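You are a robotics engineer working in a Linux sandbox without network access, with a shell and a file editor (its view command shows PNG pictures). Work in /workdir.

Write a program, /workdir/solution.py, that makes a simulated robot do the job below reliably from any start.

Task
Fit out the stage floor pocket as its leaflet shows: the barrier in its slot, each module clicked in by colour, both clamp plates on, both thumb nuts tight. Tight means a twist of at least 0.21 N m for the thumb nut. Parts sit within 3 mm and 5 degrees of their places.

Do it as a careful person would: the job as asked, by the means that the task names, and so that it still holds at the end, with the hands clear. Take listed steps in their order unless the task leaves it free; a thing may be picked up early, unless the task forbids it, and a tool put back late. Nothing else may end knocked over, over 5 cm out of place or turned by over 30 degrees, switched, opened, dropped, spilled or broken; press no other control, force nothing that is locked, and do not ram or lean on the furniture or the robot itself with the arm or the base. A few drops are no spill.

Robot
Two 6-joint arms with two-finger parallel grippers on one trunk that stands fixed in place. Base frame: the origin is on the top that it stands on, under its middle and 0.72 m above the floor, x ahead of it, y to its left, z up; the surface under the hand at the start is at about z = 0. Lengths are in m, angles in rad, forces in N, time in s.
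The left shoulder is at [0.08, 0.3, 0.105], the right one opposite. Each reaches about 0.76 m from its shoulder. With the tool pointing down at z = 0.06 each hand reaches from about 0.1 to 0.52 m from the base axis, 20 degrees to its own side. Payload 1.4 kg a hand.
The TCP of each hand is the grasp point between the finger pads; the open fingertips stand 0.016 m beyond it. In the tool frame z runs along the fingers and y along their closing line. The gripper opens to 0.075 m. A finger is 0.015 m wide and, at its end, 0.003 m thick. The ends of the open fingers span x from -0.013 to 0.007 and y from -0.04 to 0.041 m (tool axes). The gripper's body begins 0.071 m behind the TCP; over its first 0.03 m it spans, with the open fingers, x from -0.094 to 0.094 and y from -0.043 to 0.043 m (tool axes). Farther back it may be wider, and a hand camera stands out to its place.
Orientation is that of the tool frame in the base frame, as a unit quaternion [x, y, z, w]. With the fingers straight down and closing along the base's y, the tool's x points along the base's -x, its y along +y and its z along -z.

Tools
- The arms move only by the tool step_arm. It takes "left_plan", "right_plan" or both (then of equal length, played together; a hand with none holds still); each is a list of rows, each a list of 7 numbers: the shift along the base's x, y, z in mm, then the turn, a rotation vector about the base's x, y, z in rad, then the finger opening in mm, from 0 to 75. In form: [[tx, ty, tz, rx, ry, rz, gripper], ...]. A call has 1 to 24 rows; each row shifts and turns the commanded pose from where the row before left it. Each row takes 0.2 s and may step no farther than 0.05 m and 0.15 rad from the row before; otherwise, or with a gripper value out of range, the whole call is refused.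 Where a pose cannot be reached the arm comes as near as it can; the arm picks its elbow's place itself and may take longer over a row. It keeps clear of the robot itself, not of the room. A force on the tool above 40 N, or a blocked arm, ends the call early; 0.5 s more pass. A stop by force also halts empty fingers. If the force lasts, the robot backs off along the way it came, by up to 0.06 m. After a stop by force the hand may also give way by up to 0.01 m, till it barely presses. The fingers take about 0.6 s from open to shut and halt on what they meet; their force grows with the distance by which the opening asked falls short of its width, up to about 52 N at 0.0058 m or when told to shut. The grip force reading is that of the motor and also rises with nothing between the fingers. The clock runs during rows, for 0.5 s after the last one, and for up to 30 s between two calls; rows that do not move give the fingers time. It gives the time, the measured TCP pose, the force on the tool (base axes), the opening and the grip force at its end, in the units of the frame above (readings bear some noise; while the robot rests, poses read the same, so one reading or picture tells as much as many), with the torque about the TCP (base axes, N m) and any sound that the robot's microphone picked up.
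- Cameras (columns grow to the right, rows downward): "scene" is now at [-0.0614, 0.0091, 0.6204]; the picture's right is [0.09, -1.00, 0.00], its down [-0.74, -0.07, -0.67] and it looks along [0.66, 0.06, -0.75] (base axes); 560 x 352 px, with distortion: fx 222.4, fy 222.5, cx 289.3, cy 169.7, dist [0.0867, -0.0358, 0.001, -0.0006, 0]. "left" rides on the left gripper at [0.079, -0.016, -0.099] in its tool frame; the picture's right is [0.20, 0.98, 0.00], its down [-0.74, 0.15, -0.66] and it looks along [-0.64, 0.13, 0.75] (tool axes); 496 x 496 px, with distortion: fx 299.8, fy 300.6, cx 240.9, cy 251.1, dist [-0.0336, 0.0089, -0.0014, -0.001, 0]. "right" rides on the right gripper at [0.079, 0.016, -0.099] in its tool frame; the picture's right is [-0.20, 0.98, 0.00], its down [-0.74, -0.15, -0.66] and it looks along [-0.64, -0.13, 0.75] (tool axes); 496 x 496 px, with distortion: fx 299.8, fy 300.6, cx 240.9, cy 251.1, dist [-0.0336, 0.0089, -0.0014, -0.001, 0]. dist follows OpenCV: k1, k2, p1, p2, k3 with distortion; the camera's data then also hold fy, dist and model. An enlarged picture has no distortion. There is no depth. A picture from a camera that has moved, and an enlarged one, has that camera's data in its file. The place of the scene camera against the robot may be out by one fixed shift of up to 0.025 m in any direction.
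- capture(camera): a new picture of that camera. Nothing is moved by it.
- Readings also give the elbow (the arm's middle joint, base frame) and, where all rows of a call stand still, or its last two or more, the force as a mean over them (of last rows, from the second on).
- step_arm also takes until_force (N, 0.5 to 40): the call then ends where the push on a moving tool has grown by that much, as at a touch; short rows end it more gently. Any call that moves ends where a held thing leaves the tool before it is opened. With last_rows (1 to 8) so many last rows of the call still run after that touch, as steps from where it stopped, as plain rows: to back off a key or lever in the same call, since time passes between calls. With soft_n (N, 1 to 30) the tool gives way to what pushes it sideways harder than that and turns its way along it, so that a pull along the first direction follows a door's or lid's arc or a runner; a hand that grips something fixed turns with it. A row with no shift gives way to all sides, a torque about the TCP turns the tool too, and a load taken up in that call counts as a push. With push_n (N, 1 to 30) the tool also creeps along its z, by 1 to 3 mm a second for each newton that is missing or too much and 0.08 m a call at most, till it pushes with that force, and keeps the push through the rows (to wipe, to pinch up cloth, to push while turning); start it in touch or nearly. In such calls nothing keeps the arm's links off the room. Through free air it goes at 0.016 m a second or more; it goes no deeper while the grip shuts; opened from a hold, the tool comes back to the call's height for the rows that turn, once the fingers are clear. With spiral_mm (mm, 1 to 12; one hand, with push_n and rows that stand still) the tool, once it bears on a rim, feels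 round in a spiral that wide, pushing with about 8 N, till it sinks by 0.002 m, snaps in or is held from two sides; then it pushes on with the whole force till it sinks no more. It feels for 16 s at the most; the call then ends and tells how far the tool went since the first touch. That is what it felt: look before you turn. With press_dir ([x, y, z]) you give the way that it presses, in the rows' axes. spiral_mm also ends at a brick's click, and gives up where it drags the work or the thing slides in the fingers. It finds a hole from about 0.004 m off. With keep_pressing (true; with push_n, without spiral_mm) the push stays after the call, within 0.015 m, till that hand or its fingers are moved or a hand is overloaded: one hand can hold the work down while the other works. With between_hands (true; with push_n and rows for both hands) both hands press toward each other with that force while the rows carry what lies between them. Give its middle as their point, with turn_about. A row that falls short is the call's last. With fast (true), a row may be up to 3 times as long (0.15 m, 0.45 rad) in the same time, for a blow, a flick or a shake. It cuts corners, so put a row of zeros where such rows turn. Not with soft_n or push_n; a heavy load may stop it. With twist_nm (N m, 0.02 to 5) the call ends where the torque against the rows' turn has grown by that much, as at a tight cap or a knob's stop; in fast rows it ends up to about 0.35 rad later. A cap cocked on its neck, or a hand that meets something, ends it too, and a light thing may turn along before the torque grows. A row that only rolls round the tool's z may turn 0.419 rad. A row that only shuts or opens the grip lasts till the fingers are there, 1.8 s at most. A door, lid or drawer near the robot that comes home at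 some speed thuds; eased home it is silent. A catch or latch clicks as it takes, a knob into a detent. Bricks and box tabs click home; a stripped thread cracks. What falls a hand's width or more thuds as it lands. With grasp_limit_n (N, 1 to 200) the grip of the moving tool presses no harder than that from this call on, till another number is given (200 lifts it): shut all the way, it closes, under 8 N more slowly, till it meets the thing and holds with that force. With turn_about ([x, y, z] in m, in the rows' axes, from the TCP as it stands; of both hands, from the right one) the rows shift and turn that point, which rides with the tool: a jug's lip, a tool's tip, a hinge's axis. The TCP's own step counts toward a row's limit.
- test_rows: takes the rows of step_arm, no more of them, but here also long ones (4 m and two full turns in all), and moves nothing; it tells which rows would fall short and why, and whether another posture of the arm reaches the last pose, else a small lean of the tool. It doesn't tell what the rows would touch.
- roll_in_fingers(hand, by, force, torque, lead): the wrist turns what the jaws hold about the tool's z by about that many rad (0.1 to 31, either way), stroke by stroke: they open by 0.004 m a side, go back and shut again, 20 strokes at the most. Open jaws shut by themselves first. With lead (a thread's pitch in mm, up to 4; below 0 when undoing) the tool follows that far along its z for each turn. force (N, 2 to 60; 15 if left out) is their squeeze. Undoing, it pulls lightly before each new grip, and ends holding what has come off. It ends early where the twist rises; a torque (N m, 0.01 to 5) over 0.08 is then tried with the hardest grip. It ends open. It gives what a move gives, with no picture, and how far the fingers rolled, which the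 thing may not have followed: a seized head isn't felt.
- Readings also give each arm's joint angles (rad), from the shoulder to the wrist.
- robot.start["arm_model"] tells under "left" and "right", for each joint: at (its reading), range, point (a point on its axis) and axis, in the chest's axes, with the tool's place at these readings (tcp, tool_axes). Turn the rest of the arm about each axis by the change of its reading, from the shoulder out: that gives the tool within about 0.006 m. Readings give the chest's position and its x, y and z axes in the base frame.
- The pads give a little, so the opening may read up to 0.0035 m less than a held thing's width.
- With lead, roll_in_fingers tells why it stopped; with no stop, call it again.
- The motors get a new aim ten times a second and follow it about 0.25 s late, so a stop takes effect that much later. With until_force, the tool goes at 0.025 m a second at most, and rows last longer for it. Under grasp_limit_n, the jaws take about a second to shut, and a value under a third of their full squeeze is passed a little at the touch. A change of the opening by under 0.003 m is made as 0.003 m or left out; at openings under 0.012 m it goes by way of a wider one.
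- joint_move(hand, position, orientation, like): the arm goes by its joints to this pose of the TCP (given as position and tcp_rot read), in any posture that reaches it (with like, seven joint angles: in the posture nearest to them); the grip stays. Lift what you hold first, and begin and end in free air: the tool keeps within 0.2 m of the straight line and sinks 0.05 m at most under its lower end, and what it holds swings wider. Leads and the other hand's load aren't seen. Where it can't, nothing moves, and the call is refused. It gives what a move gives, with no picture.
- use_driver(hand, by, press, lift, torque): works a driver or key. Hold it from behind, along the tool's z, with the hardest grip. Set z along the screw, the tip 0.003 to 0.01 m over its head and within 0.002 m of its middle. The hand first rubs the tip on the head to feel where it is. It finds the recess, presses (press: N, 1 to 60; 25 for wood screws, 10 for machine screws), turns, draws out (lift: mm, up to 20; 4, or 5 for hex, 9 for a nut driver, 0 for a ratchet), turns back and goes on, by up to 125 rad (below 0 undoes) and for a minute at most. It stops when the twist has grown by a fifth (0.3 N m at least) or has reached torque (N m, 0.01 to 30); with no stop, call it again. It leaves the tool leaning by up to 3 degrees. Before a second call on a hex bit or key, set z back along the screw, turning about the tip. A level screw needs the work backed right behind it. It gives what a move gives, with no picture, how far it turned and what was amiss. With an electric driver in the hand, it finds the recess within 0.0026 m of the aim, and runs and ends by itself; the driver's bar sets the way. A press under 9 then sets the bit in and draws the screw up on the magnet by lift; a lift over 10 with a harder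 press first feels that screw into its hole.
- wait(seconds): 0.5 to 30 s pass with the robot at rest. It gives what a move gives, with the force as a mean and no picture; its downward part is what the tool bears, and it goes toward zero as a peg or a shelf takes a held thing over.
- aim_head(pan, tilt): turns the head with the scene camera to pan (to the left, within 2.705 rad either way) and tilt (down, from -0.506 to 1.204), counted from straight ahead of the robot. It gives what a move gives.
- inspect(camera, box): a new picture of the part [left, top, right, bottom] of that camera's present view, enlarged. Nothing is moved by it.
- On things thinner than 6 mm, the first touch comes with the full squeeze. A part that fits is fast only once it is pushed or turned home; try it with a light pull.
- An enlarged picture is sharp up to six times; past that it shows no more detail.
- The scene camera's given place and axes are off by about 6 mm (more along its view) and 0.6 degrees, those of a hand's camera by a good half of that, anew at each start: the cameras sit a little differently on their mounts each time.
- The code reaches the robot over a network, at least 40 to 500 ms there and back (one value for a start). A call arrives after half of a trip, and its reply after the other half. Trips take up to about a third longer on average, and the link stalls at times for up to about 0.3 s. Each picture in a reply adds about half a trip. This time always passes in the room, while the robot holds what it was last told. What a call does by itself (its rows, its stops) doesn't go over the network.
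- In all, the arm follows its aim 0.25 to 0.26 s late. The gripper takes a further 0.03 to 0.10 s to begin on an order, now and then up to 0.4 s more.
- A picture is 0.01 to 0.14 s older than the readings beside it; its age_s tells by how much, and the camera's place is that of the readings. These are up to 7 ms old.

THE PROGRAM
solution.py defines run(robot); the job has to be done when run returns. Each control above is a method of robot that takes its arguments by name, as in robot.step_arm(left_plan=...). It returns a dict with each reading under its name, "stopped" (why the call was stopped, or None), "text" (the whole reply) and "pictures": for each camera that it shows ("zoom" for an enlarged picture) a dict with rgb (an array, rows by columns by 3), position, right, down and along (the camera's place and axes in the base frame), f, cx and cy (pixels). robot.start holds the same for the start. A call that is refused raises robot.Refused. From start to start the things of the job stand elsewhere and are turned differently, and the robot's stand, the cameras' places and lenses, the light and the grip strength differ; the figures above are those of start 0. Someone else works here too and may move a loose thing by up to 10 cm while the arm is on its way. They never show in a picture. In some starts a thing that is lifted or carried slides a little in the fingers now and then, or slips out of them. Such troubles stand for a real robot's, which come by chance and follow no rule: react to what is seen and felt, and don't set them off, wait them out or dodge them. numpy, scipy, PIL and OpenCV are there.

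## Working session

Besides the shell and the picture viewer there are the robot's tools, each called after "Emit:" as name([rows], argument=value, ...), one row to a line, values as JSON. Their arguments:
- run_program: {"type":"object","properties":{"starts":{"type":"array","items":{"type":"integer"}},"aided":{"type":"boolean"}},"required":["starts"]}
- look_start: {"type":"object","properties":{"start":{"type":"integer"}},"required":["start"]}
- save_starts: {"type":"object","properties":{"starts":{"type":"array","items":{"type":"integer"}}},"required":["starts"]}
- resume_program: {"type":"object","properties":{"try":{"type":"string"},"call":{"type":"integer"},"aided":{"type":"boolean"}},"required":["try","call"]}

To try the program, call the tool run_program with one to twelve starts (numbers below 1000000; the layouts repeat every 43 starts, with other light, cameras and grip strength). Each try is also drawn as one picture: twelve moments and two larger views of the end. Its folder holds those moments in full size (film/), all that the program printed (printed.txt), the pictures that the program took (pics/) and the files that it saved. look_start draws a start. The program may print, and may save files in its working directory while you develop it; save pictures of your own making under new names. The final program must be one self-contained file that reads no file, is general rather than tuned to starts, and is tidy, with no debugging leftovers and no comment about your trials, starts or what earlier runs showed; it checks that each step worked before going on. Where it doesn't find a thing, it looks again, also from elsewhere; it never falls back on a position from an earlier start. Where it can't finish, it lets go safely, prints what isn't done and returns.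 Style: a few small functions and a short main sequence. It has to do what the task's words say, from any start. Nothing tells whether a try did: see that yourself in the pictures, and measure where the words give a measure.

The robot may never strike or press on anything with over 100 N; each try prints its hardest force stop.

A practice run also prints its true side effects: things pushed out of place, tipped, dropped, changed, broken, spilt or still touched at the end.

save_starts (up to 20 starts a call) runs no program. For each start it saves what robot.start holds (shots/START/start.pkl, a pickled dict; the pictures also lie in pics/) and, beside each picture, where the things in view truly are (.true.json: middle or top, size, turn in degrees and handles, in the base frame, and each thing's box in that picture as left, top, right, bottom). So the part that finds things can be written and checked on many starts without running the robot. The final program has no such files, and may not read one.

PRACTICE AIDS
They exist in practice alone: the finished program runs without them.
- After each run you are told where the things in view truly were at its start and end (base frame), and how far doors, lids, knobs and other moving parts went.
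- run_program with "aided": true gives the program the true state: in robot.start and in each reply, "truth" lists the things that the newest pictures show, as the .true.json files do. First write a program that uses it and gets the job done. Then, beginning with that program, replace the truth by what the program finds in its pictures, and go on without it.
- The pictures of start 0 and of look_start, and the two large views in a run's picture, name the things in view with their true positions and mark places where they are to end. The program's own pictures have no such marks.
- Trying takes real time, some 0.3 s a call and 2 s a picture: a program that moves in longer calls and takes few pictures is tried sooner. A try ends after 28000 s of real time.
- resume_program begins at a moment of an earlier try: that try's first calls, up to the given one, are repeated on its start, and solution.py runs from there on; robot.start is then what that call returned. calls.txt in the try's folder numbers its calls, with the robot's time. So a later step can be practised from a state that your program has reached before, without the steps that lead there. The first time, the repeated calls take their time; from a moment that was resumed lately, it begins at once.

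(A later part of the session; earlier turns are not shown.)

```bash
cd /workdir && cat src/h_hand.py src/j_main.py
```

```text
# ---------------------------------------------------------------- taking and laying down

def look_at(view, part, others):
    """The best match for a loose part in a hand camera's picture, near where it is thought to be."""
    square, shape = part.lies_squarely(), part.shape
    askew, blind = not square and part.relief == 1, others if square else lookalikes(part, others)
    votes = colour_votes(view, part.colour, blind)
    tracked = seek_edges(view, shape, part.at, looseness(shape, part.at, askew), others)
    plain, rivals = tracked.support > 0.72 and tracked.count > 50, []
    if plain:
        found = rated(view, votes, shape, tracked, blind)
    else:
        found = refine(view, votes, shape, match_outline(view, votes, shape, part.at, 20).at, blind, askew)
    if square and (found.support < 0.6 or shape.blanks):
        rivals += detect(view, part, others, part.ways(True), part.middle())
    if part.fell is not None and max([found] + rivals).support < 0.55:
        heights = {max(part.heights().min() + rise, 0) for rise in (-20, 0, 20)}
        rivals.append(detect_askew(view, part, others, heights, part.middle()))
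    note("look", tracked.support, tracked.count, found.support, [round(float(m.support), 2) for m in rivals])  #dev
    found.support = max(found.support, 0.5 * plain)
    return max([found] + [rival for rival in rivals if rival.support > found.support + 0.1])


def spot(cell, arm, part):
    """Find the loose part with the hand camera, and place the hand by it."""
    view, square = arm.capture(), part.lies_squarely()
    sight_pocket(cell, arm, view)
    others = cell.things(part, part.under)
    if square and hidden(view.at[:3, 3], carry(part.at, part.shape.probes), others).mean() > 0.6:
        return
    others += [arm.body(), cell.other(arm).body()]
    found = look_at(view, part, others)
    if found.support < 0.35:
        part.at = None
        raise Trouble(f"the {part} is not where it was seen")
    doubt = 4, 4, 4 * part.relief, 0.8 * DEG, 0.8 * DEG * part.relief, 4 / part.shape.radius
    fit = match_edges(view, part.shape, found.at, np.kron(np.eye(2), heading(found.at)) * doubt, others, 4)
    note("spot", part, found.support, fit.support, fit.count, change(part.at, fit.at) * D57, fit.at)  #dev
    at = levelled(part, fit.at, surely=square and part.fell is None)
    shift = part.middle() - carry(at, part.shape.middle)
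    part.put(pose(shift * (1, 1, 0)) @ at if square and norm(shift) < 15 else at)
    arm.trust(part.at @ inv(fit.at) @ view.at)


def heading(at):
    """Level axes with x the way that this pose's x points."""
    return pose(turn=np.arctan2(at[1, 0], at[0, 0]) * Z)[:3, :3]


def check_grasp(arm, view, firmness=0.2):
    """Find in the picture how the part lies between the fingers, and whether it has slid."""
    part, tool, others = arm.held, arm.tool(), [arm.body()]
    axes = np.kron(np.eye(2), tool[:3, :3]) * (1, 1, part.relief, 1, part.relief, 1)
    kept = match_edges(view, part.shape, arm.carried(), firmness * axes * (1, 0.5, 1, 0.005, 0.01, 0.005),
                       others, 3, pivot=tool[:3, 3])
    slid = seek_wider(view, part.shape, arm.carried(), axes * (3, 0.8, 3, 0.012, 0.06, 0.012), others, tool[:3, 3])
    note("grasp", part, kept.support, slid.support, kept.count, arm.gap, change(arm.grasp, inv(tool) @ kept.at) * D57, change(arm.grasp, inv(tool) @ slid.at) * D57)  #dev
    if slid.support > max(kept.support + 0.1, 0.45):
        arm.grasp = inv(tool) @ slid.at
    elif firmness >= 1 and kept.support > 0.4:
        arm.grasp = inv(tool) @ kept.at


def approach(cell, part, seats):
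    """Bring an open hand round the part, by a grip that leads toward one of the seats."""
    for _ in range(4):
        move, planned = plan_move(cell, part, seats), part.at
        arm, taking = move.arm, move.taking
        cell.attempt = arm, part.at @ taking
        arm.opening = min(part.width(taking) + 24, 75)
        cell.travel(arm, arm.reach(raised(part.at @ taking, 60)))
        spot(cell, arm, part)
        if apart(planned, part.at, part.shape) < 10:
            arm.opening = widest_opening(cell, arm, part, taking)
            arm.go(raised(part.at @ taking, 25))
            spot(cell, arm, part)
            if apart(planned, part.at, part.shape) < 12:
                arm.go(part.at @ taking)
                return move
    raise Trouble(f"the {part} does not stay where it is seen")


def widest_opening(cell, arm, part, hold):
    """How wide the fingers can be round the part without coming near its neighbours."""
    q, others = arm.solve(part.at @ hold), obstacles(cell, part, part.at)
    gaps = [min(part.width(hold) + margin, 75) for margin in (24, 18, 12)]
    return max(gaps, key=lambda gap: clearance(arm, q, others, gap, 5))


def shut_on(arm, part, tool, hold):
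    """Close the fingers, which should stand at that pose, on the part; on a thin one they go down to the table."""
    thin = part.heights().max() - carry(tool, 16 * Z)[2] < 6.5
    note("at grip", change(tool, arm.tool()) * D57, thin)  #dev
    if thin or change(tool, arm.tool())[2] > 2:
        arm.go(raised(tool, -3 if thin else -1), step=3)
    if change(tool, arm.tool())[2] > 10:
        raise Trouble(f"something is in the way of the {part}")
    arm.open(0)
    note("closed", arm.gap, part.width(hold), arm.reply[arm.name + "_finger_force"], change(tool, arm.tool()) * D57)  #dev
    if arm.gap < 0.6 or abs(arm.gap + 1.5 - part.width(hold)) > 4:
        raise Trouble(f"the fingers missed the {part}")
    arm.take(part, hold[:3, 1])


def pick(cell, part, seats):
    """Take the part up, from where it lies or from the other hand; gives the arm and the part's next place."""
    arm, taking, hold, place = approach(cell, part, seats)
    shut_on(arm, part, part.at @ taking, hold)
    giver, part.source = cell.other(arm), part.at
    if giver.held:
        giver.held = None
        giver.open(giver.gap + 20)
        giver.go(giver.tool() @ pose(-50 * Z))
    for other in cell.parts:
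        other.fell = None if other.at is not None else other.fell
    if not arm.bring(raised(arm.carried(), 45)):
        raise Trouble(f"the {part} does not come up")
    check_grasp(arm, arm.capture(), 1)
    return arm, place


def let_go(arm, margin=16):
    """Open the fingers and lift them clear."""
    arm.relax()
    if arm.held:
        arm.held.at, arm.held = levelled(arm.held, arm.carried()), None
    arm.open(arm.gap + margin)
    arm.go(raised(arm.tool(), 45))


def hold_out(cell, arm, place):
    cell.travel(arm, arm.reach(place @ inv(arm.grasp)))
    check_grasp(arm, arm.capture())
    arm.held.at = arm.carried()


def lay_down(cell, arm, place):
    part = arm.held
    cell.travel(arm, arm.reach(raised(place, 25) @ inv(arm.grasp)))
    check_grasp(arm, arm.capture())
    arm.bring(raised(place, 8), raised(place, -6), step=3, push=-2 * Z)
    note("laid", change(place, arm.carried()) * D57)  #dev
    if change(place, arm.carried())[2] > 8:
        cell.strays.append(Thing(part.shape, place))
        raise Trouble(f"there is no room for the {part} on the table")
    let_go(arm, 22)


def put_aside(cell, arm):
    """Lay what the hand holds on bare table, as it is gripped; or back where it was taken from."""
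    part, hold = arm.held, inv(arm.grasp)
    arm.relax()
    arm.bring(raised(arm.carried(), np.clip(130 - arm.tool()[2, 3], 0, 50)))
    part.at = arm.carried()
    places, price = relay_places(cell, part)
    cost = grip_costs(cell, part, places, hold[None], 20)[cell.arms.index(arm), :, 0] + price
    roomy = (places[k] for k in np.argsort(cost)[:np.isfinite(cost).sum()]
             if obstacle_cost(cell, arm, part, places[k], hold) < 4)
    usable = part.source[2, 3] < 40 and not over_pocket(part.source) and not cell.strays
    place = part.source if usable else next(roomy, None)
    if place is None:
        raise Trouble(f"there is no room for the {part} on the table")
    lay_down(cell, arm, place)


def recover(cell):
    """After trouble: lift an empty hand out of the work, and lay down what a hand still holds."""
    for arm in sorted(cell.arms, key=lambda arm: arm.held is not None):
        for _ in range(3):
            with contextlib.suppress(Trouble):
                if arm.held:
                    put_aside(cell, arm)
        with contextlib.suppress(Trouble):
            if arm.held:
                arm.bring(raised(arm.carried(), -Thing(arm.held.shape, arm.carried()).heights().min()), until_force=15)
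        with contextlib.suppress(Trouble):
            if not arm.is_parked() and (arm.held or arm.tool()[2, 3] < 150):
                let_go(arm, 10)
# ---------------------------------------------------------------- the job

STEPS = ([("red barrier", (0, 0, FLOOR), fit_barrier)]
         + [(f"{colour} module", (x, y, FLOOR), fit_module) for y in LABELS for x, colour in zip(COLUMNS, LABELS[y])]
         + [("dark plate", (0, y, SHOULDER), fit_plate) for y in LABELS]
         + [("purple nut", (0, y, SHOULDER + 7), fit_nut) for y in LABELS])


def advance(cell, name, place, fit):
    """Take the part to its seat and fit it, or else to where it gets another grip; tells whether it is fitted."""
    part = cell.find(name, pose(place))
    arm, goal = pick(cell, part, [pose(place, 2 * np.pi * k / part.turns * Z) for k in range(part.turns)])
    cell.attempt = arm, goal @ inv(arm.grasp)
    if goal[2, 3] > STUD_TOP:
        hold_out(cell, arm, goal)
    elif not over_pocket(goal):
        lay_down(cell, arm, goal)
    elif fit(cell, arm, goal):
        part.at = part.seat = goal
        note("DONE", part, true_of(cell, part))  #dev
    else:
        part.lose(carry(goal, part.shape.middle))
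        raise Trouble(f"the {name} is not in its seat")
    return part.seat is not None


def install(cell, name, place, fit):
    """Carry out one step of the leaflet; after trouble begin anew, by another grip if there is one."""
    troubles = 0
    for arm in cell.arms:
        arm.shunned = []
    for _ in range(24):
        cell.attempt = None
        try:
            if advance(cell, name, place, fit):
                return
        except Trouble as trouble:
            note("TROUBLE", trouble)  #dev
            print(f"Trying again: {trouble}.")
            if cell.attempt:
                cell.attempt[0].shunned.append(cell.attempt[1])
            recover(cell)
            troubles += 1
            if troubles > STATE.get("patience", 5): break  #dev
            if troubles % 3 == 2:
                with contextlib.suppress(Trouble):
                    cell.survey()
    raise Impasse(f"the {name} could not be fitted")


def run(robot):
    cell, left = None, list(STEPS)
    try:
        cell = Cell(robot)
        for arm in cell.arms:
            arm.find_mount()
        cell.survey()
        for arm in cell.arms:
            cell.calibrate(arm)
        for part in cell.parts:
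            if part.at is None:
                cell.search(part)
        while left:
            checkpoint(cell, str(len(STEPS) - len(left)))  #dev
            install(cell, *left[0])
            del left[0]
        print("The pocket is fitted out.")
    except (Trouble, Impasse, robot.Refused) as trouble:
        print(f"Stopped: {trouble}. Not fitted: {', '.join(name for name, *_ in left)}.")
    if cell:
        with contextlib.suppress(Trouble, robot.Refused):
            recover(cell)
            cell.park(*cell.arms)
```

```bash
cd /workdir && cat src/i_fit.py; cat build.py
```

```text
# ---------------------------------------------------------------- fitting

TWIST = 0.45  # N m on the thumb nuts, about twice what counts as tight
CREEP = 1.2  # how far the hand creeps toward its arm's foot as it sinks the last bit
THREAD = 2200  # degrees from the start of a stud's thread down to the plate


def sight(cell, arm, free=True):
    """Look how the held part stands to the pocket; free tells that it touches nothing."""
    view, part = arm.capture(), arm.held
    seen = sight_pocket(cell, arm, view, free)
    if free:
        check_grasp(arm, view)
    if part.relief < 1:
        found = seek_wider(cell.close_up(), part.shape, arm.carried(), (3, 0.05, 4, 0.001, 0.04, 0.0005),
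                           cell.things() + cell.robot_body(), arm.tool()[:3, 3])
        note("from head", found.support, found.count, change(arm.carried(), found.at) * D57)  #dev
        if found.support > 0.5:
            arm.grasp = inv(arm.tool()) @ found.at
    part.at = arm.carried()  #dev
    note("sight", arm.carried(), "true", true_of(cell, part))  #dev
    return seen


def hover(cell, arm, mouth):
    """Bring the held part just above that pose."""
    cell.travel(arm, arm.reach(raised(mouth, 25) @ inv(arm.grasp)))
    if not sight(cell, arm):
        raise Trouble("the pocket is not where it was seen")
    q = arm.solve(mouth @ inv(arm.grasp))
    if (q < LOW - 0.1).any() or (q > HIGH + 0.025).any():
        raise Trouble(f"the {arm.held} lies too far askew in the fingers")
    arm.bring(raised(mouth, 9))
    sight(cell, arm)


def feel_in(cell, arm, mouth, across=X + Y, depth=8):
    """Sink the held part below the pose in which it meets the rim; if it rests on that, nudge it or land it anew."""
    tip, allowance = arm.held.tip, CREEP * unit(mouth[:3, 3] - arm.foot()) * across
    hover(cell, arm, mouth)
    for count in range(7):
        aim = np.clip(0.5 * (count - 1), 0, 1.6) * np.array([np.sin(2.4 * count), np.cos(2.4 * count), 0]) * across
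        arm.bring(*(pose(aim + allowance + height * Z) @ mouth for height in (6, -depth)), step=3, push=-2 * Z)
        for nudges in range(3):
            sight(cell, arm, free=False)
            miss = carry(arm.carried(), tip) - carry(mouth, tip)
            note("putt", count, nudges, miss, aim, allowance)  #dev
            if miss[2] < -depth / 2 and norm(miss * across) < 4.5:
                return
            if nudges == 0:
                allowance = np.clip(allowance + (aim - miss) * across / 2, -2, 2)
            if nudges == 2 or norm(miss * across) > 7 or abs(miss[2]) > 4:
                break
            wanted = unit((aim - miss) * across)
            arm.bring(pose(aim + 1.5 * wanted + (min(miss[2], 0) - 2) * Z) @ mouth, step=0.8,
                      push=(3.2 + nudges) * wanted - 2.5 * Z)
            arm.bring(raised(arm.carried(), 1 - depth), step=3, push=-3.5 * Z)
        back_out(arm, mouth[2, 3] + 10)
        sight(cell, arm)
    raise Jam(f"the {arm.held} does not go in")


def is_seated(cell, view, part, seat):
    """Whether the picture shows the part within a few millimetres of its seat."""
    others = cell.things(part) + cell.robot_body()
    tries = [seek_edges(view, part.shape, seat, doubt, others)
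             for doubt in ((0.7, 0.7, 0.5, 0.002, 0.002, 0.004), (1.5, 1.5 * part.relief, 5, 0.01, 0.03, 0.005))]
    found = tries[int(tries[1].support > tries[0].support + 0.08)]
    note("seated", part, tries[0].support, tries[1].support, found.count, change(seat, found.at) * D57, apart(seat, found.at, part.shape))  #dev
    return found.support > 0.5 and apart(seat, found.at, part.shape) < 4


def fit_barrier(cell, arm, seat):
    """One corner into the slot, along to its end, and then the rest of the edge."""
    part, rim = arm.held, DECK - FLOOR
    along = np.sign((seat @ inv(arm.grasp))[0, 3]) * X
    corner = 100 * along + FLOOR * Z
    part.tip = carry(inv(seat), corner)
    tilted = turn_about(corner, 6 * DEG * np.cross(Z, along)) @ seat
    for _ in range(3):
        with contextlib.suppress(Jam):
            feel_in(cell, arm, pose(rim * Z - 9 * along) @ tilted, Y)
            arm.bring(pose(along + (rim - 8) * Z) @ tilted, step=2, push=4 * along - Z)
            arm.bring(raised(seat, rim - 8), step=2, push=3 * along - 3 * Z)
            arm.bring(raised(seat, -2), step=3, push=-6 * Z)
            sight(cell, arm, free=False)
            if apart(seat, arm.carried(), part.shape) < 8:
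                break
        back_out(arm, seat[2, 3] + rim + 20)
    else:
        raise Trouble(f"the {part} does not go in")
    let_go(arm, 14)
    return is_seated(cell, cell.close_up(), part, seat)


def back_out(arm, height):
    arm.relax()
    arm.bring(raised(arm.carried(), max(height - arm.carried()[2, 3], 5)), step=4)


def click(arm, tool):
    """Press ever harder toward that pose of the tool, until a click is heard."""
    for force in 12, 19, 26, 33:
        if "snap" not in arm.heard:
            arm.go(tool, step=1, push=-force * Z, rests=2)
            note("pressed", force, arm.force, change(tool, arm.tool()) * D57)  #dev
    arm.relax()
    return "snap" in arm.heard


def fit_module(cell, arm, seat):
    """Into its socket and home with the grip; failing that, home with the fingertips."""
    part, arm.heard = arm.held, ""
    feel_in(cell, arm, raised(seat, DECK - FLOOR))
    arm.bring(raised(seat, 2), step=3, push=-4 * Z)
    tool = seat @ inv(arm.grasp)
    clicked = click(arm, raised(tool, -1))
    let_go(arm, 10)
    if not clicked:
        tool = pose(carry(seat, 46 * Z) - carry(tool, 16 * Z)) @ tool
        arm.open(0)
        arm.go(raised(tool, 18))
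        sight_pocket(cell, arm, arm.capture())
        arm.go(raised(tool, 2), step=3)
        clicked = click(arm, raised(tool, -1))
        arm.go(raised(tool, 45))
        arm.open(75)
    return clicked or seen_seated(cell, arm, part, seat)


def seen_seated(cell, arm, part, seat):
    view = arm.capture()
    sight_pocket(cell, arm, view)
    return is_seated(cell, view, part, seat)


def fit_plate(cell, arm, seat):
    """Over the stud, then swivelled until its holes drop over the modules."""
    part, swivel = arm.held, 0
    feel_in(cell, arm, raised(seat, STUD_TOP - SHOULDER))
    for count in range(8):
        aim = turn_about(seat[:3, 3], swivel * Z) @ seat
        arm.bring(raised(aim, 9), raised(aim, -2), step=2.5, push=-3 * Z)
        sight(cell, arm, free=False)
        miss = change(seat, arm.carried())
        if miss[2] < 4.5:
            let_go(arm, 10)
            return seen_seated(cell, arm, part, seat)
        swivel = -np.sign(miss[5]) * (1 + 0.3 * count) * DEG
    raise Trouble(f"the {part} does not drop over the modules")


def fit_nut(cell, arm, seat):
    """Onto the stud, then round and round until it is tight."""
    nut = arm.held
    feel_in(cell, arm, raised(seat, STUD_TOP - seat[2, 3]))
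    arm.bring(raised(seat, 6), step=3, push=-3 * Z)
    let_go(arm, 18)
    nut.at, turned = raised(seat, 8), 0
    checkpoint(cell, "onstud")  #dev
    for _ in range(4):
        with contextlib.suppress(Trouble):
            arm, stroke = plan_stroke(cell, nut)
            for angle, tight in screw(cell, arm, nut, stroke):
                turned += angle
                if tight or turned > 2 * THREAD:
                    break
            note("screwed", turned, tight)  #dev
            let_go(arm, 18)
            if tight and turned > 0.7 * THREAD:
                return True
        recover(cell)
        if nut.at is None or turned > 2 * THREAD:
            return False
    raise Impasse(f"the {nut} jams on its stud")


def plan_stroke(cell, nut):
    """The arm that can best turn the nut, and its tool's poses through one stroke."""
    others, level = obstacles(cell, nut, nut.at), nut.at @ pose(-nut.at[2, 3] * Z)
    strokes = [(arm, abs(pitch) / 5 + 900 / sweep + 2 * arm.is_parked(),
                np.array([level @ grip((0, 0, 75.5), first - angle, pitch) for angle in np.arange(0, sweep + 1, 7.5)]))
               for arm in cell.arms for sweep in (180, 120, 60) for first in range(0, 360, 60)
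               for pitch in either_way(0, 8, 16, 24, 32)]
    costs = [cost + strain(arm, stroke).max() for arm, cost, stroke in strokes]
    for k in np.argsort(costs)[:np.isfinite(costs).sum()]:
        arm, _, stroke = strokes[k]
        if all(clearance(arm, arm.solve(tool), others, 48, 5) > 2 for tool in stroke[::2]):
            note("stroke", arm.name, costs[k], len(stroke), stroke[0][2, 2])  #dev
            return arm, stroke
    raise Trouble(f"no hand can turn the {nut}")


def screw(cell, arm, nut, stroke):
    """Turn the nut stroke by stroke; yields for each how far it went, and whether the nut now holds the twist."""
    arm.opening, stalled = 48, False
    cell.travel(arm, arm.reach(raised(stroke[0], 30)))
    sight_pocket(cell, arm, arm.capture())
    for count in itertools.count():
        arm.settle(stroke[0])
        arm.relax()
        arm.open(0)
        if abs(arm.gap - 29) > 4:
            nut.lose(nut.middle())
            raise Trouble(f"the {nut} is not on its stud")
        start = arm.tool()
        free = arm.go(*stroke[1:], step=30, rests=0, twist_nm=TWIST, push=-3 * Z * (count % 6 == 0))
        angle = (10 - change(start, arm.tool())[5] / DEG) % 360 - 10
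        twisted = "torque grew" in str(arm.reply["stopped"])
        note("turn", count, angle, twisted, arm.gap, (change(stroke[0], start) * D57)[[0, 1, 2, 5]].round(1), (change(stroke[-1], arm.tool()) * D57)[:3].round(1), arm.moment[2], arm.force.round())  #dev
        nut.at = turn_about(nut.at[:3, 3], -angle * DEG * Z) @ raised(nut.at, -min(angle / 288, nut.at[2, 3] - 67))
        yield angle, stalled and twisted and angle < 20
        stalled = twisted
        arm.relax()
        arm.open(48)
        arm.go(*stroke[max(int(angle / 7.5), 1) - 1::-1], step=30, rests=0)
        if not (free or twisted):
            raise Trouble("the arm was stopped in its stroke")
import sys,glob,re
arg=sys.argv[1] if len(sys.argv)>1 else None
text='\n\n'.join(open(f).read().strip('\n')+'\n' for f in sorted(glob.glob('/workdir/src/*.py')))
if arg=='final':
    text=''.join(l for l in text.splitlines(True) if not l.rstrip().endswith('#dev'))
else:
    text+='\n\n'+open('/workdir/dev/hooks.py').read()
    open('/workdir/dev/lib.py','w').write(text)
    if arg=='lib': sys.exit()
    if arg: text+='\n\n'+open(arg).read()
open('/workdir/solution.py','w').write(text)
```

```bash
cd /workdir && cat src/c_vision.py src/f_find.py
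```

```text
# ---------------------------------------------------------------- pictures

# Where each paint lies, from glare to shade, in the plane of log(red / green) and log(blue / green).
PAINTS = {"red": ((0.62, -0.05), (0.85, -0.2), (1.5, -0.25)),
          "orange": ((0.32, -0.2), (0.6, -0.42), (0.8, -0.8), (0.9, -1.8)),
          "yellow": ((0.1, -0.55), (0.3, -1.2), (0.35, -2.5)),
          "green": ((-0.18, -0.15), (-1, -0.55)),
          "blue": ((-0.09, 0.3), (-0.3, 0.55), (-0.8, 0.75)),
          "purple": ((0.13, 0.25), (0.4, 0.8)),
          "grey": ((0, 0), (0.07, -0.1)),
          "wood": ((0.14, -0.23), (0.23, -0.35))}


@functools.lru_cache(None)
def paint_chart(paint):
    """Over that plane: from 1 where this paint is clearly the nearest, to -1 where another is."""
    cells = (np.stack(np.mgrid[:256, :256], -1) - 128) / 50
    tracks = {name: chain(np.c_[track, np.zeros(len(track))], 0.03)[:, :2] for name, track in PAINTS.items()}
    apart = {name: KDTree(track).query(cells)[0] for name, track in tracks.items()}
    own = apart.pop(paint)
    return np.clip((np.min(list(apart.values()), axis=0) - own) / 0.08, -1, 1).astype(np.float32)


class View:
    """A picture, its lens, and the camera's pose: as the robot gives it, and as best known."""

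    def __init__(self, picture):
        axes = np.array([picture["right"], picture["down"], picture["along"]]).T
        self.given = pose(np.array(picture["position"]) * 1000, turn_of(axes))
        self.at = self.given
        self.focal = np.array([picture["f"], picture.get("fy", picture["f"])])
        self.centre = np.array([picture["cx"], picture["cy"]])
        self.distortion = np.array(picture.get("dist", np.zeros(5)), float)
        self.rgb = cv2.GaussianBlur(picture["rgb"].astype(np.float32), (0, 0), 0.7)
        self.size = np.array(self.rgb.shape[1::-1])
        self.tint = np.ones(3)

    def votes(self, colour):
        """For each pixel: from 1 if it shows that colour, to -1 if it does not."""
        if colour in PAINTS:
            logs = np.log(self.rgb / self.tint.astype(np.float32) + 6)
            cells = np.clip((logs[..., ::2] - logs[..., 1:2]) * 50 + 128.5, 0, 255).astype(np.uint8)
            return paint_chart(colour)[cells[..., 0], cells[..., 1]]
        light = self.rgb.mean(2)
        light = light / np.median(np.r_[light[self.votes("wood") > 0], 130])
        return np.minimum(self.votes("grey"), 5 * (light - 0.6 if colour == "white" else 0.95 - light)).clip(-1, 1)

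    def pixels(self, points):
        local = carry(inv(self.at), points)
        flat = np.clip(local[..., :2] / np.maximum(local[..., 2:], 1), -1.5, 1.5)
        x, y = flat[..., 0], flat[..., 1]
        k1, k2, p1, p2, k3 = self.distortion
        r = x * x + y * y
        bent = x * k + 2 * p1 * x * y + p2 * (r + 2 * x * x), y * k + 2 * p2 * x * y + p1 * (r + 2 * y * y)
        return np.stack(bent, -1) * self.focal + self.centre

    def on_level(self, pixel, height):
        """The point at that height which the pixel shows."""
        flat = (np.reshape(pixel, (1, 1, 2)) - self.centre) / self.focal
        ray = self.at[:3, :3] @ np.r_[cv2.undistortPoints(flat, np.eye(3), self.distortion).ravel(), 1]
        return self.at[:3, 3] + ray * (height - self.at[2, 3]) / min(ray[2], -0.05)

    def within(self, pixels, margin=3):
        return ((pixels > margin) & (pixels < self.size - 1 - margin)).all(-1)

    def scale(self, point):
        """Pixels to the millimetre at that point."""
        return self.focal[0] / max(carry(inv(self.at), point)[2], 30)


def sample(image, pixels):
    pixels = pixels.astype(np.float32)
    return cv2.remap(image, pixels[..., 0], pixels[..., 1], cv2.INTER_LINEAR, borderMode=cv2.BORDER_REPLICATE)


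def polygons(view, shape, at):
    """Pixel outlines of the shape's solids, and of those patches that face the camera."""
    back = inv(view.at) @ at
    solids = []
    for solid in shape.solids:
        corners = solid.corners if carry(back, solid.corners)[:, 2].min() > 30 else solid.probes(8)
        pixels = view.pixels(carry(at, corners[carry(back, corners)[:, 2] > 10]))
        solids += [cv2.convexHull(pixels.astype(np.float32))[:, 0]] if len(pixels) else []
    eye = inv(back)[:3, 3]
    return solids, [view.pixels(carry(at, rim)) for rim, out in shape.patches if (eye - rim[0]) @ out > 0]


def fill(canvas, outlines, value=1, origin=0, zoom=1):
    for outline in outlines:
        cv2.fillConvexPoly(canvas, ((outline - origin) * zoom * 8).astype(np.int32), value, cv2.LINE_8, 3)
    return canvas


def covered(view, things):
    """The pixels that these things may cover."""
    canvas = (view.rgb.max(2) < 1).astype(np.uint8)
    for thing in things:
        fill(canvas, polygons(view, thing.shape, thing.at)[0])
    return cv2.dilate(canvas, np.ones((5, 5), np.uint8)) > 0


def match_outline(view, votes, shape, at, slide):
    """Slide the shape's silhouette over votes for (1) and against (-1) its colour, up to that far."""
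    middle = carry(at, shape.middle)
    zoom = min(1, (20 + shape.radius / 4) / shape.radius / view.scale(middle))
    solids, patches = polygons(view, shape, at)
    if not solids:
        return Match(at)
    low, high = np.vstack(solids).min(0) - 5 / zoom, np.vstack(solids).max(0) + 5 / zoom
    width, height = np.clip((high - low) * zoom + 1, 1, 400).astype(int)
    whole = fill(np.zeros((height, width), np.float32), solids, 1, low, zoom)
    painted = fill(whole.copy(), patches, 0, low, zoom)
    border = cv2.dilate(whole, np.ones((7, 7), np.uint8)) - whole
    play = int(slide * view.scale(middle) * zoom) + 1
    window = cv2.warpAffine(votes, np.c_[np.eye(2) * zoom, play - low * zoom], (width + 2 * play, height + 2 * play))
    kernel = (painted - 0.5 * border) / float(shape.area * (view.scale(middle) * zoom) ** 2)
    _, score, _, place = cv2.minMaxLoc(cv2.matchTemplate(window, kernel, cv2.TM_CCORR))
    seen_at = view.on_level(view.pixels(middle) + (np.array(place) - play) / zoom, middle[2])
    return Match(pose(seen_at - middle) @ at, score)


def shown_edges(view, shape, at, others):
    """The shape's edge samples that should show: points, pixels, and directions across them."""
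    edges = shape.edges(carry(inv(at), view.at[:3, 3]))
    points, ahead = carry(at, edges[:, :3]), carry(at, edges[:, :3] + 0.2 * edges[:, 3:])
    pixels = view.pixels(points)
    along = unit(view.pixels(ahead) - pixels)
    keep = view.within(pixels) & (carry(inv(view.at), points)[:, 2] > 15)
    keep[keep] = ~hidden(view.at[:3, 3], points[keep], others)
    return points[keep], pixels[keep], along[keep] @ np.array([[0, 1], [-1, 0]])


def steps_across(view, pixels, across, reach):
    """Where, and how strongly, the colour steps within reach across each edge sample."""
    offsets = np.arange(-reach - 1, reach + 1.1, 0.5)
    track = pixels[:, None] + offsets[:, None] * across[:, None]
    along = across[:, None] @ np.array([[0, 1], [-1, 0]])
    profile = sum(sample(view.rgb, track + k * along) for k in (-1.2, 0, 1.2)) / 3
    slope = norm(profile[:, 2:] - profile[:, :-2], axis=2)
    before, here, after = slope[:, :-2], slope[:, 1:-1], slope[:, 2:]
    strength = here / np.sqrt(profile[:, 2:-2].mean(2) + 20)
    place = offsets[2:-2] + 0.25 * (before - after) / np.minimum(before - 2 * here + after, -1e-6)
    return place, np.where((here > before) & (here >= after), np.clip(strength - 0.25, 0, 1), 0)


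class Match:
    """A pose fitted to a picture, how well the picture bears it out, and on how many edge samples."""

    def __init__(self, at, support=0.0, count=0):
        self.at, self.support, self.count = at, support, count

    def __lt__(self, other):
        return self.support < other.support


def match_edges(view, shape, guess, doubt, others=(), reach=6, start=None, pivot=None):
    """Fit a pose to the picture's edges. Doubt is the guess's spread: three shifts, three turns."""
    pivot = carry(guess, shape.middle) if pivot is None else pivot
    doubt = np.asarray(doubt, float)
    doubt = np.diag(doubt) if doubt.ndim == 1 else doubt
    prior = inv(doubt @ doubt.T)
    at = guess if start is None else start
    while True:
        points, pixels, across = shown_edges(view, shape, at, others)
        if len(points) < 12:
            return Match(guess)
        place, strength = steps_across(view, pixels, across, reach)
        centre = carry(at @ inv(guess), pivot)
        rate = np.stack([dot(view.pixels(points + 0.1 * axis) - pixels, across) / 0.1 for axis in (X, Y, Z)], 1)
        rate = np.c_[rate, np.cross(points - centre, rate)]
        strayed = np.r_[centre - pivot, turn_of(at @ inv(guess))]
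        step, rows = np.zeros(6), np.arange(len(points))
        for width in reach / 2, reach / 3, reach / 4:
            weights = strength * np.exp(-0.5 * ((place - (rate @ step)[:, None]) / width) ** 2)
            best = weights.argmax(1)
            weight, wanted = weights[rows, best], place[rows, best]
            weighted = rate.T * weight / max(width, 1) ** 2
            step = np.linalg.solve(weighted @ rate + prior, weighted @ wanted - prior @ strayed)
        at = pose(step[:3]) @ turn_about(centre, step[3:]) @ at
        if reach <= 2:
            near = np.abs(wanted - rate @ step) < 1
            return Match(at, np.mean(near * np.minimum(4 * strength[rows, best], 1)), len(points))
        reach = max(round(reach * 0.7), 2)


def seek_edges(view, shape, guess, doubt, others=(), pivot=None):
    """As match_edges, but first trying many poses within the doubt of the guess."""
    pivot = carry(guess, shape.middle) if pivot is None else pivot
    doubt = np.asarray(doubt, float)
    doubt = np.diag(doubt) if doubt.ndim == 1 else doubt
    points, pixels, across = shown_edges(view, shape, guess, others)
    if len(points) < 12:
        return Match(guess)
    chance = np.random.default_rng(0)
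    some = chance.permutation(len(points))[:250]
    sector = np.round(np.arctan2(across[some, 1], across[some, 0]) / np.pi * 8).astype(int) % 8
    low, high = np.clip([pixels.min(0) - 100, pixels.max(0) + 100], 0, view.size - 1).astype(int)
    tone = np.sqrt(view.rgb[low[1]:high[1] + 1, low[0]:high[0] + 1] + 4)
    dx, dy = cv2.Sobel(tone, -1, 1, 0) / 8, cv2.Sobel(tone, -1, 0, 1) / 8
    slopes = np.minimum([norm(dx * np.cos(a) + dy * np.sin(a), axis=2)
                         for a in np.arange(8, dtype=np.float32) * np.pi / 8], 0.8)
    slopes = np.maximum(slopes - 0.7 * np.roll(slopes, 4, 0) - 0.04, 0)
    trials = chance.normal(size=(2500, 6)) @ doubt.T
    for blur, spread in (4, 0.35), (3, 0.2), (2.5, 0.1), (1.5, 0):
        maps = np.array([cv2.GaussianBlur(slope, (0, 0), blur) for slope in slopes])
        score = []
        for batch in np.array_split(trials, len(trials) // 200):
            turns = Rotation.from_rotvec(batch[:, 3:]).as_matrix().transpose(0, 2, 1)
            pixels = view.pixels((points[some] - pivot) @ turns + pivot + batch[:, None, :3])
            column, row = (np.clip(pixels.round(), low, high) - low).astype(int).transpose(2, 0, 1)
            score += list((maps[sector, row, column] * view.within(pixels)).mean(1))
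        best = trials[np.argsort(score)[:-13:-1]]
        trials = np.vstack([best, np.repeat(best, 70, 0) + spread * chance.normal(size=(840, 6)) @ doubt.T])
    starts = pose(best[0, :3]) @ turn_about(pivot, best[0, 3:]) @ guess, guess
    return max(match_edges(view, shape, guess, 2 * doubt, others, 4, start, pivot) for start in starts)


def seek_wider(view, shape, guess, doubt, others=(), pivot=None):
    """As seek_edges, but going farther from the guess if nothing is found near it."""
    found = seek_edges(view, shape, guess, doubt, others, pivot)
    if found.support < 0.55:
        found = max(found, seek_edges(view, shape, guess, 4 * np.array(doubt), others, pivot))
    return found


def find_pocket(view, middle, reach, yaws):
    """The pocket's pose in the view's frame, by matching a drawing of it to the levelled picture."""
    cell, size = 4, 100
    steps = np.arange(-reach - 200, reach + 200, cell)
    grid = np.stack(np.meshgrid(middle[0] + steps, middle[1] + steps, [DECK], indexing="ij"), -1)
    level = sample(cv2.GaussianBlur(view.rgb, (0, 0), 0.6), view.pixels(grid[:, :, 0]))
    paints = {"orange": (235, 120, 50), "white": (240, 240, 240), "red": (200, 50, 45),
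              "blue": (50, 90, 190), "yellow": (235, 205, 60), "green": (50, 145, 75)}
    drawing = [((0, 0, 270, 160), (150, 150, 150)), ((0, -75, 270, 10), paints["yellow"]), ((0, 0, 200, 5), (40,) * 3)]
    for y, colours in LABELS.items():
        for x, colour in zip(COLUMNS, colours):
            drawing += [((x, y, 36, 36), (55,) * 3), ((x, np.sign(y) * 20, 32, 12), paints[colour])]
    contrast = np.array([[0.33, 0.8, 0.5], [0.33, -0.8, 0.5], [0.33, 0, -1]], np.float32)
    found = []
    for yaw in yaws:
        template = np.full((size, size, 3), (190, 155, 105), np.uint8)
        for (x, y, width, depth), paint in drawing:
            corners = carry(pose(turn=yaw * Z), oblong(x, y, 0, width, depth))[:, 1::-1] / cell + size // 2
            cv2.fillConvexPoly(template, (corners * 16).astype(np.int32), paint, cv2.LINE_8, 4)
        fine = [cv2.GaussianBlur(a, (0, 0), 1) - cv2.GaussianBlur(a, (0, 0), 6)
                for a in (level @ contrast, template.astype(np.float32) @ contrast)]
        _, score, _, (column, row) = cv2.minMaxLoc(cv2.matchTemplate(*fine, cv2.TM_CCOEFF_NORMED))
        found.append((score, yaw, *grid[row + size // 2, column + size // 2, 0, :2]))
    score, yaw, x, y = max(found)
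    return Match(pose((x, y, 0), yaw * Z), score)


def stitch(tiles):
    """One picture from enlarged parts of the same view; black where none of them reaches."""
    focal = tiles[0]["f"]
    spans = [(np.array([(0, 0), tile["rgb"].shape[1::-1]]) - (tile["cx"], tile["cy"])) * focal / tile["f"]
             for tile in tiles]
    low, high = np.min(spans, (0, 1)), np.max(spans, (0, 1))
    width, height = (high - low).astype(int)
    canvas = np.zeros((height, width, 3), np.uint8)
    for tile, span in zip(tiles, spans):
        warp = np.c_[np.eye(2) * focal / tile["f"], span[0] - low]
        cv2.warpAffine(tile["rgb"], warp, (width, height), canvas, cv2.INTER_CUBIC, cv2.BORDER_TRANSPARENT)
    return dict(tiles[0], rgb=canvas, cx=-low[0], cy=-low[1])
# ---------------------------------------------------------------- finding things

def sight_pocket(cell, arm, view, free=True):
    """Fit the pocket to a hand camera's picture, and so learn where that hand truly is."""
    others = cell.things(cell.pocket, *cell.fitted()) + [arm.body()]
    others += [Thing(arm.held.shape, arm.carried())] if arm.held else []
    shape, eye = Assembly([cell.pocket] + cell.fitted()), view.at[:3, 3]
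    if not arm.sightings:
        rough = find_pocket(view, (0, 0), 70, np.arange(-9, 10, 3) * DEG).at
        found = seek_edges(view, shape, rough, np.r_[4, 4, 7, np.array([2.5, 2.5, 1.5]) * DEG], others)
    elif len(shown_edges(view, shape, np.eye(4), others)[0]) < 120:
        return False
    else:
        found = seek_edges(view, shape, np.eye(4), (1.2 if free else 1.6) * arm.doubt(), others, eye)
    note("pocket", arm.name, found.support, found.count, change(view.at, inv(found.at) @ view.at) * D57)  #dev
    if found.support < 0.6 or found.count < 100:
        return False
    view.at = inv(found.at) @ view.at
    if free:
        arm.learn(view.at)
    arm.trust(view.at)
    return True


def deck_tint(view, others):
    """The colour cast of a picture, from the pocket's grey top."""
    points = np.array([(x, y, DECK) for x in (-125, -70, 70, 125) for y in (-60, -40, -10, 10, 40, 70)], float)
    pixels = view.pixels(points)
    pixels = pixels[view.within(pixels) & ~hidden(view.at[:3, 3], points, others)]
    grey = np.median(sample(view.rgb, pixels[None])[0], axis=0)
    return grey / grey.mean()


def lying_poses(shape, ways):
    """The shape's poses, over the origin, in these ways of lying."""
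    for tip, lean, repeat, height in ways:
        at = pose(turn=lean * DEG * Y) @ pose(turn=tip * DEG * X) @ pose(-shape.middle)
        at = raised(at, height - carry(at, shape.corners)[:, 2].min())
        for yaw in np.arange(0, repeat, 15 if shape.radius < 50 else 6) * DEG:
            yield pose(turn=yaw * Z) @ at


def colour_votes(view, colour, blind):
    return np.where(covered(view, blind), 0, view.votes(colour)).astype(np.float32)


def detect(view, part, blind, ways, near=None, askew=False):
    """Things like that part that lie in one of these ways in the picture, the best first."""
    shape, votes = part.shape, colour_votes(view, part.colour, blind)
    mask = cv2.morphologyEx((votes > 0).astype(np.uint8), cv2.MORPH_OPEN, np.ones((2, 2)))
    _, _, stats, centres = cv2.connectedComponentsWithStats(mask)
    poses, found = list(lying_poses(shape, ways)), []
    for (*_, width, height, area), centre in zip(stats[1:], centres[1:]):
        place = view.on_level(centre, carry(poses[0], shape.middle)[2])
        scale = view.scale(place)
        slide = min(max(width, height) / scale / 2, 150)
        away = norm(place[:2]) - 520 if near is None else norm(place[:2] - near[:2])
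        if area > 0.12 * shape.area * scale ** 2 and away < 130 + slide:
            tries = [pose(view.on_level(centre, carry(at, shape.middle)[2]) * (1, 1, 0)) @ at for at in poses]
            tries = sorted((match_outline(view, votes, shape, at, slide) for at in tries), reverse=True)
            count = 40 if askew else 24 if shape.blanks else 8
            found += [refine(view, votes, shape, m.at, blind, askew) for m in tries[:count] if m.support > 0.15]
    best = []
    for match in sorted(found, reverse=True):
        if all(norm(carry(match.at, shape.middle) - carry(m.at, shape.middle)) > shape.radius for m in best):
            best.append(match)
    return best


def looseness(shape, at, askew):
    """How far out a first guess of the pose of a lying thing may be."""
    if not askew:
        return 4, 4, 2, 0.4 * DEG, 0.4 * DEG, min(4 / shape.radius, 10 * DEG)
    turns = np.minimum(5 / norm(np.ptp(shape.corners, axis=0) / 2 * (1 - np.eye(3)), axis=1), 9 * DEG)
    return np.kron(np.eye(2), at[:3, :3]) * np.r_[5, 5, 5, turns]


def rated(view, votes, shape, fit, others):
    """The fit, with a support that sums up what edges and colour say for it."""
    usual = len(shape.edges(np.array([300, 400, 900])))
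    edges = (2 * fit.support - 1) * min(fit.count / usual, 1.1)
    flaws = sum(blotches(view, fit.at @ side, others) for side in shape.blanks)
    return Match(fit.at, (edges + match_outline(view, votes, shape, fit.at, 0).support) / 2 - flaws, fit.count)


def refine(view, votes, shape, at, others, askew=False):
    """Fit a lying thing, first by its colour and then by its edges."""
    at = match_outline(view, votes, shape, at, 12).at
    reach = int(np.clip(5 * view.scale(at[:3, 3]), 4, 9))
    return rated(view, votes, shape, match_edges(view, shape, at, looseness(shape, at, askew), others, reach), others)


def lookalikes(part, others):
    """Those of the things that may show the part's colour, and on which it does not lie."""
    return [thing for thing in others if thing.colour in (None, part.colour) and thing.shape is not POCKET]


def detect_askew(view, part, others, heights, near):
    """The best match for a part that has fallen on or against other things, its lowest point at such a height."""
    ways = [(*way, height) for height in heights for way in part.askew]
    found = detect(view, part, lookalikes(part, others), ways, near, askew=True)
    note("askew", part, [round(float(m.support), 2) for m in found[:4]], found[0].at if found else None)  #dev
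    return max(found, default=Match(None))


def settled(view, shape, at, things):
    """The pose moved along the line of sight, to as low as the table and these things let it be."""
    eye, lowest = view.at[:3, 3], carry(at, shape.corners)[:, 2].min()
    ray = carry(at, shape.middle) - eye
    for height in range(0, 90, 2):
        there = Thing(shape, pose(ray * (height - lowest) / ray[2]) @ at)
        if min(gap_between(there, thing, 5) for thing in things) > -2:
            if not hidden(eye, there.middle()[None], things).any():
                break
    return there.at


def levelled(part, at, surely=False):
    """The pose in which the part lies squarely on the table or on its stand, if it is nearly so."""
    up = np.round(at[2, :3]) if np.abs(at[2, :3]).max() > 0.9 else at[2, :3]
    square = turn_about(carry(at, part.shape.middle), np.cross(at[:3, :3] @ up, Z)) @ at
    lowest = carry(square, part.shape.corners)[:, 2].min()
    square = raised(square, min(0, part.laid_at, key=lambda level: abs(level - lowest)) - lowest)
    return square if surely or apart(at, square, part.shape) < 12 and up @ at[2, :3] > 0.985 else at


def apart(first, second, shape):
    """How far the shape's farthest corner moves between two poses."""
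    return norm(carry(first, shape.corners) - carry(second, shape.corners), axis=1).max()


def blotches(view, side, others):
    """How far the square round the origin of that frame falls short of being blank."""
    points = carry(side, np.stack(np.meshgrid(range(-12, 13, 2), range(-12, 13, 2), [0]), -1)[:, :, 0])
    pixels, flat = view.pixels(points), points.reshape(-1, 3)
    if unit(view.at[:3, 3] - side[:3, 3]) @ side[:3, 2] < 0.45 or hidden(view.at[:3, 3], flat[::6], others).any():
        return 0
    light = sample(view.rgb, pixels).max(2)
    dips = 1 - (light + 25) / (cv2.medianBlur(light, 5) + 25)
    return min(np.clip(dips - 0.1, 0, 0.2).sum() / 3, 0.4)


def find_leaflet(view, blind):
    """The leaflet's pose, from where its white sheet meets the table behind the pocket."""
    votes = colour_votes(view, "white", blind)
    tries = [match_outline(view, votes, LEAFLET, pose((0, 165, 0), yaw * DEG * Z), 220)
             for yaw in range(-30, 31, 3)]
    return max(match_outline(view, votes, LEAFLET, match.at, 40) for match in tries)
```

```bash
cd /workdir && cat dev/hooks.py dev/drops.py; cat dev/show.sh; (timeout 500 python3 dev/t17.py 0 9 2>&1 | tail -30)
```

```text
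import os, pickle, time, traceback
np.set_printoptions(precision=2, suppress=True, linewidth=170)
LOG = []
TXT = []
STATE = {'t': 0.0, 'n': 0, 'pic': 0}
def fmt(a):
    if isinstance(a, np.ndarray) and a.shape == (4, 4): return str(np.r_[a[:3, 3], turn_of(a) / DEG].round(1))
    if isinstance(a, float): return f'{a:.2f}'
    return str(a)
def note(tag, *a):
    if tag == 'call':
        arm, start, aim, n, options = a
        r = arm.reply
        LOG.append(('call', arm.name, start.copy(), np.array(aim), arm.q.copy(), n, options, r['text'], r.get('truth')))
        odd = [l for l in r['text'].split('\n') if not l.startswith(('time', 'left_', 'right_', 'chest', 'head', 'left joints', 'right joints', 'heard: snap', 'truth', 'stops so far'))]
        if odd or r['stopped']: note('reply', arm.name, r['stopped'], odd)
    elif tag == 'view':
        arm, reply = a
        LOG.append(('view', arm.name, STATE['pic'], dict(q=arm.q.copy(), lead=arm.lead.copy(), gap=arm.gap, tool=arm.tool(), mount=arm.mount, base=arm.base, grasp=arm.grasp), reply.get('truth')))
    elif tag == 'data':
        LOG.append(('data', STATE['pic']) + a)
    else:
        TXT.append(f"{STATE['n']:d} p{STATE['pic']:d} {STATE['t']:.0f}s {tag} " + ' '.join(fmt(x) for x in a))
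        with open('notes.txt', 'a') as f: f.write(TXT[-1] + '\n')
class Counted:
    def __init__(self, robot): self.r = robot; self.start = robot.start; self.Refused = robot.Refused
    def __getattr__(self, name):
        def call(**kw):
            r = getattr(self.r, name)(**kw)
            STATE['n'] += 1; STATE['pic'] += name in ('capture', 'inspect'); STATE['t'] = r.get('time', STATE['t']); STATE['truth'] = r.get('truth') or STATE.get('truth')
            return r
        return call
def logged(f):
    def run(robot):
        try: f(Counted(robot))
        except SystemExit: pass
        except Exception: print(traceback.format_exc()[-900:])
        finally:
            pickle.dump(LOG, open('log.pkl', 'wb')); import resource; print('cpu', round(time.process_time()), 'MB', resource.getrusage(0).ru_maxrss // 1000)
    return run
def load_pic(folder, n):
    import glob, json
    f = sorted((g for g in glob.glob(f'{folder}/pics/*.png') if '/000_' not in g), key=lambda g: int(g.split('/')[-1].split('_')[0]))[n - 1]
    p = json.load(open(f[:-3] + 'json')); p['rgb'] = cv2.imread(f)[:, :, ::-1].copy()
    return p
def draw(view, shape, at, others=(), col=(0, 255, 0), im=None, k=2):
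    if im is None: im = cv2.resize(view.rgb.clip(0, 255).astype(np.uint8), None, fx=k, fy=k, interpolation=cv2.INTER_CUBIC)
    for p in shown_edges(view, shape, at, others)[1]:
        cv2.circle(im, tuple(np.round(((p + .5) * k - .5) * 16).astype(int)), 14, col, -1, cv2.LINE_AA, 4)
    return im
if 'run' in globals(): run = logged(run)
D57 = np.array([1, 1, 1, 57.3, 57.3, 57.3])
def checkpoint(cell, name, **extra):
    small = lambda v: dict(v.__dict__, rgb=v.rgb.astype(np.uint8))
    S = dict(base=cell.base, leaflet=cell.leaflet and cell.leaflet.at, head_doubt=cell.head_doubt, table=np.packbits(cell.table),
             parts=[(p.at, p.seat, p.under and p.under.at, p.tip) for p in cell.parts], fell=[p.fell for p in cell.parts], whole=small(cell.whole), extra=extra,
             arms=[dict({k: v for k, v in a.__dict__.items() if k not in ('robot', 'reply')}, held=a.held and cell.parts.index(a.held)) for a in cell.arms])
    if STATE.get('ov') is not cell.overview:
        STATE['ov'] = cell.overview; STATE['ovf'] = f'ov_{name}.pkl'; pickle.dump(small(cell.overview), open(STATE['ovf'], 'wb'))
    S['overview'] = os.path.abspath(STATE['ovf'])
    pickle.dump(S, open(f'cp_{name}.pkl', 'wb')); note('CHECKPOINT', name)
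def restore(robot, path):
    S = pickle.load(open(path, 'rb')); keep = Cell.locate_pocket, Arm.__init__
    Cell.locate_pocket = lambda s: inv(S['base']); Arm.__init__ = lambda s, r, n, b: setattr(s, 'robot', r)
    cell = Cell(robot); Cell.locate_pocket, Arm.__init__ = keep
    cell.leaflet = Thing(LEAFLET, S['leaflet']); cell.head_doubt = S['head_doubt']
    for p, (at, seat, under, tip) in zip(cell.parts, S['parts']): p.at, p.seat, p.under, p.tip = at, seat, None if under is None else Thing(p.stand, under), tip
    for p, fell in zip(cell.parts, S.get('fell', [])): p.fell = fell
    cell.extra = S.get('extra')
    def big(d):
        v = View.__new__(View); v.__dict__.update(d); v.rgb = v.rgb.astype(np.float32); return v
    cell.overview, cell.whole = big(pickle.load(open(S['overview'], 'rb'))), big(S['whole'])
    h, w = cell.overview.rgb.shape[:2]; cell.table = np.unpackbits(S['table'])[:h * w].reshape(h, w) > 0
    for a, d in zip(cell.arms, S['arms']):
        a.shunned = []; a.__dict__.update(d); a.held = None if d['held'] is None else cell.parts[d['held']]
    return cell
def true_of(cell, part):
    """nearest true thing: middle in the pocket frame, yaw, tilt"""
    T = STATE.get('truth') or []
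    P = [t for t in T if t['name'] == 'floor pocket']
    if P: STATE['P'] = pose((P[0]['centre'][0] * 1000, P[0]['centre'][1] * 1000, 0), P[0]['yaw'] * DEG * Z)
    W = inv(STATE['P']) if 'P' in STATE else cell.base
    word = type(part).__name__.lower()
    C = [(carry(W, np.array(t['centre']) * 1000), t) for t in T if word in t['name'] and (word != 'module' or part.colour in t['name'])]
    if not C: return None
    c, t = min(C, key=lambda e: norm(e[0] - part.middle()))
    return np.r_[c, (t['yaw'] + turn_of(W)[2] / DEG + 45) % 90 - 45, t['tilt']].round(1)
# dev: deliberate drops, and go on after an impasse
DROP = {'rows': None, 'rng': None, 'done': set(), 'step': 0}
CHANCE = {'Barrier': 0.7, 'Module': 0.14, 'Plate': 0.4, 'Nut': 0.4}
STATE['patience'] = 4
_getattr = Counted.__getattr__
def _with_drop(self, name):
    call = _getattr(self, name)
    if name != 'step_arm': return call
    def step(**kw):
        arm = DROP.get('arm'); key = arm and arm.name + '_plan'
        if DROP['rows'] is None or key not in kw or not arm.held: return call(**kw)
        rows = kw[key]
        if DROP['rows'] >= min(len(rows), 19): DROP['rows'] = max(DROP['rows'] - len(rows), 0); return call(**kw)
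        n, DROP['rows'] = DROP['rows'], None
        wide = min(arm.gap + 12, 75)
        loose = [r[:6] + [wide] for r in (rows[n:n + 2] + [[0.0] * 7] * 3)[:3]]
        r = call(**dict(kw, **{key: rows[:n] + loose + [[0.0] * 7] * 2}))
        r['stopped'] = 'dev drop'; r['text'] += '\nheld thing left (dev)'
        note('DROP', arm.held, arm.carried())
        return r
    return step
Counted.__getattr__ = _with_drop
_shut_on = shut_on
def shut_on(arm, part, tool, hold):
    DROP['rows'] = None
    _shut_on(arm, part, tool, hold)
    rng = DROP['rng'] = DROP['rng'] or np.random.default_rng(int(abs(arm.tool()[0, 3]) * 1000))
    if DROP['step'] not in DROP['done'] and rng.random() < CHANCE[type(part).__name__]:
        DROP['done'].add(DROP['step']); DROP['rows'], DROP['arm'] = int(rng.integers(4, 34)), arm
_install = install
def install(cell, name, place, fit):
    DROP['step'] += 1
    try: _install(cell, name, place, fit)
    except Impasse as e:
        note('IMPASSE', e); print('IMPASSE', e)
    except Exception:
        note('CRASH', traceback.format_exc()[-1200:]); print('CRASH', name)
        for arm in cell.arms: arm.held = arm.held
        recover(cell)
#!/bin/bash
# show.sh folder pattern [width]
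grep -E "$2" /workdir/runs/$1/notes.txt | sed 's/np.int64//g; s/np.float64//g; s/np.float32//g; s/\[ */[/g; s/  */ /g; s/ \]/]/g' | cut -c1-${3:-160}
_start0 2 166 red barrier 6 0:0 [  0.   0.  24.   0.   0. 180.] | orange 6 0:12 [-98.  46.  24.   0.   0. 180.] | white 6 0:2 [-42.  46.  24.   0.   0. 180.] | white 60 0:88 0:14 [-220.  -60.    0.    0.    0.   90.] | orange 6 0:9 [98. 46. 24.  0.  0. 90.] | red 23 1:52 0:2 [  60. -180.    0.   -0.   -0. -120.] | blue 26 1:89 0:2 [ 260. -220.    0.    0.    0.  -60.] | yellow 6 0:2 [ 42. -46.  24.   0.   0. 180.] | green 41 1:88 0:3 [ 140. -200.    0.    0.    0.  -60.] | plate 12 0:18 [ 0. 46. 60.  0.  0.  0.] | plate 4 1:4 [  0. -46.  60.   0.   0.   0.] | nut 39 0:23 [  0.  46.  67.   0.   0. -30.] | nut 10 1:15 [  0. -46.  67.   0.   0.  30.]
_start9 6 185 red barrier 4 1:0 [  0.   0.  24.   0.   0. 180.] | orange 105 0:132 1:88 1:8 [-188.5   -0.1   17.    87.8  -23.5  -23.5] | white 36 0:89 1:18 [-280.  -80.    0.    0.    0.    0.] | white 112 1:85 1:51 1:13 [ -11.5 -260.1   17.    87.8   23.5   23.5] | orange 26 1:88 1:9 [   0. -280.    0.   -0.   -0. -150.] | red 104 1:55 1:51 1:7 [ -11.5 -260.1   17.    87.8   23.5   23.5] | blue 34 0:88 1:17 [-200. -120.    0.    0.    0.    0.] | yellow 44 1:52 1:12 [-220.  -60.    0.   -0.   -0. -150.] | green 34 1:52 1:2 [ 160. -200.    0.    0.    0.  120.] | plate 455 1:152 1:13 [-240. -120.    0.    0.    0.  -30.] | plate 12 1:13 [  0. -46.  60.   0.   0. 180.] | nut 38 1:28 [  0.  46.  67.   0.   0. -30.] | nut 145 1:168 1:22 [ 160. -200.    0.    0.    0.    0.]
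```

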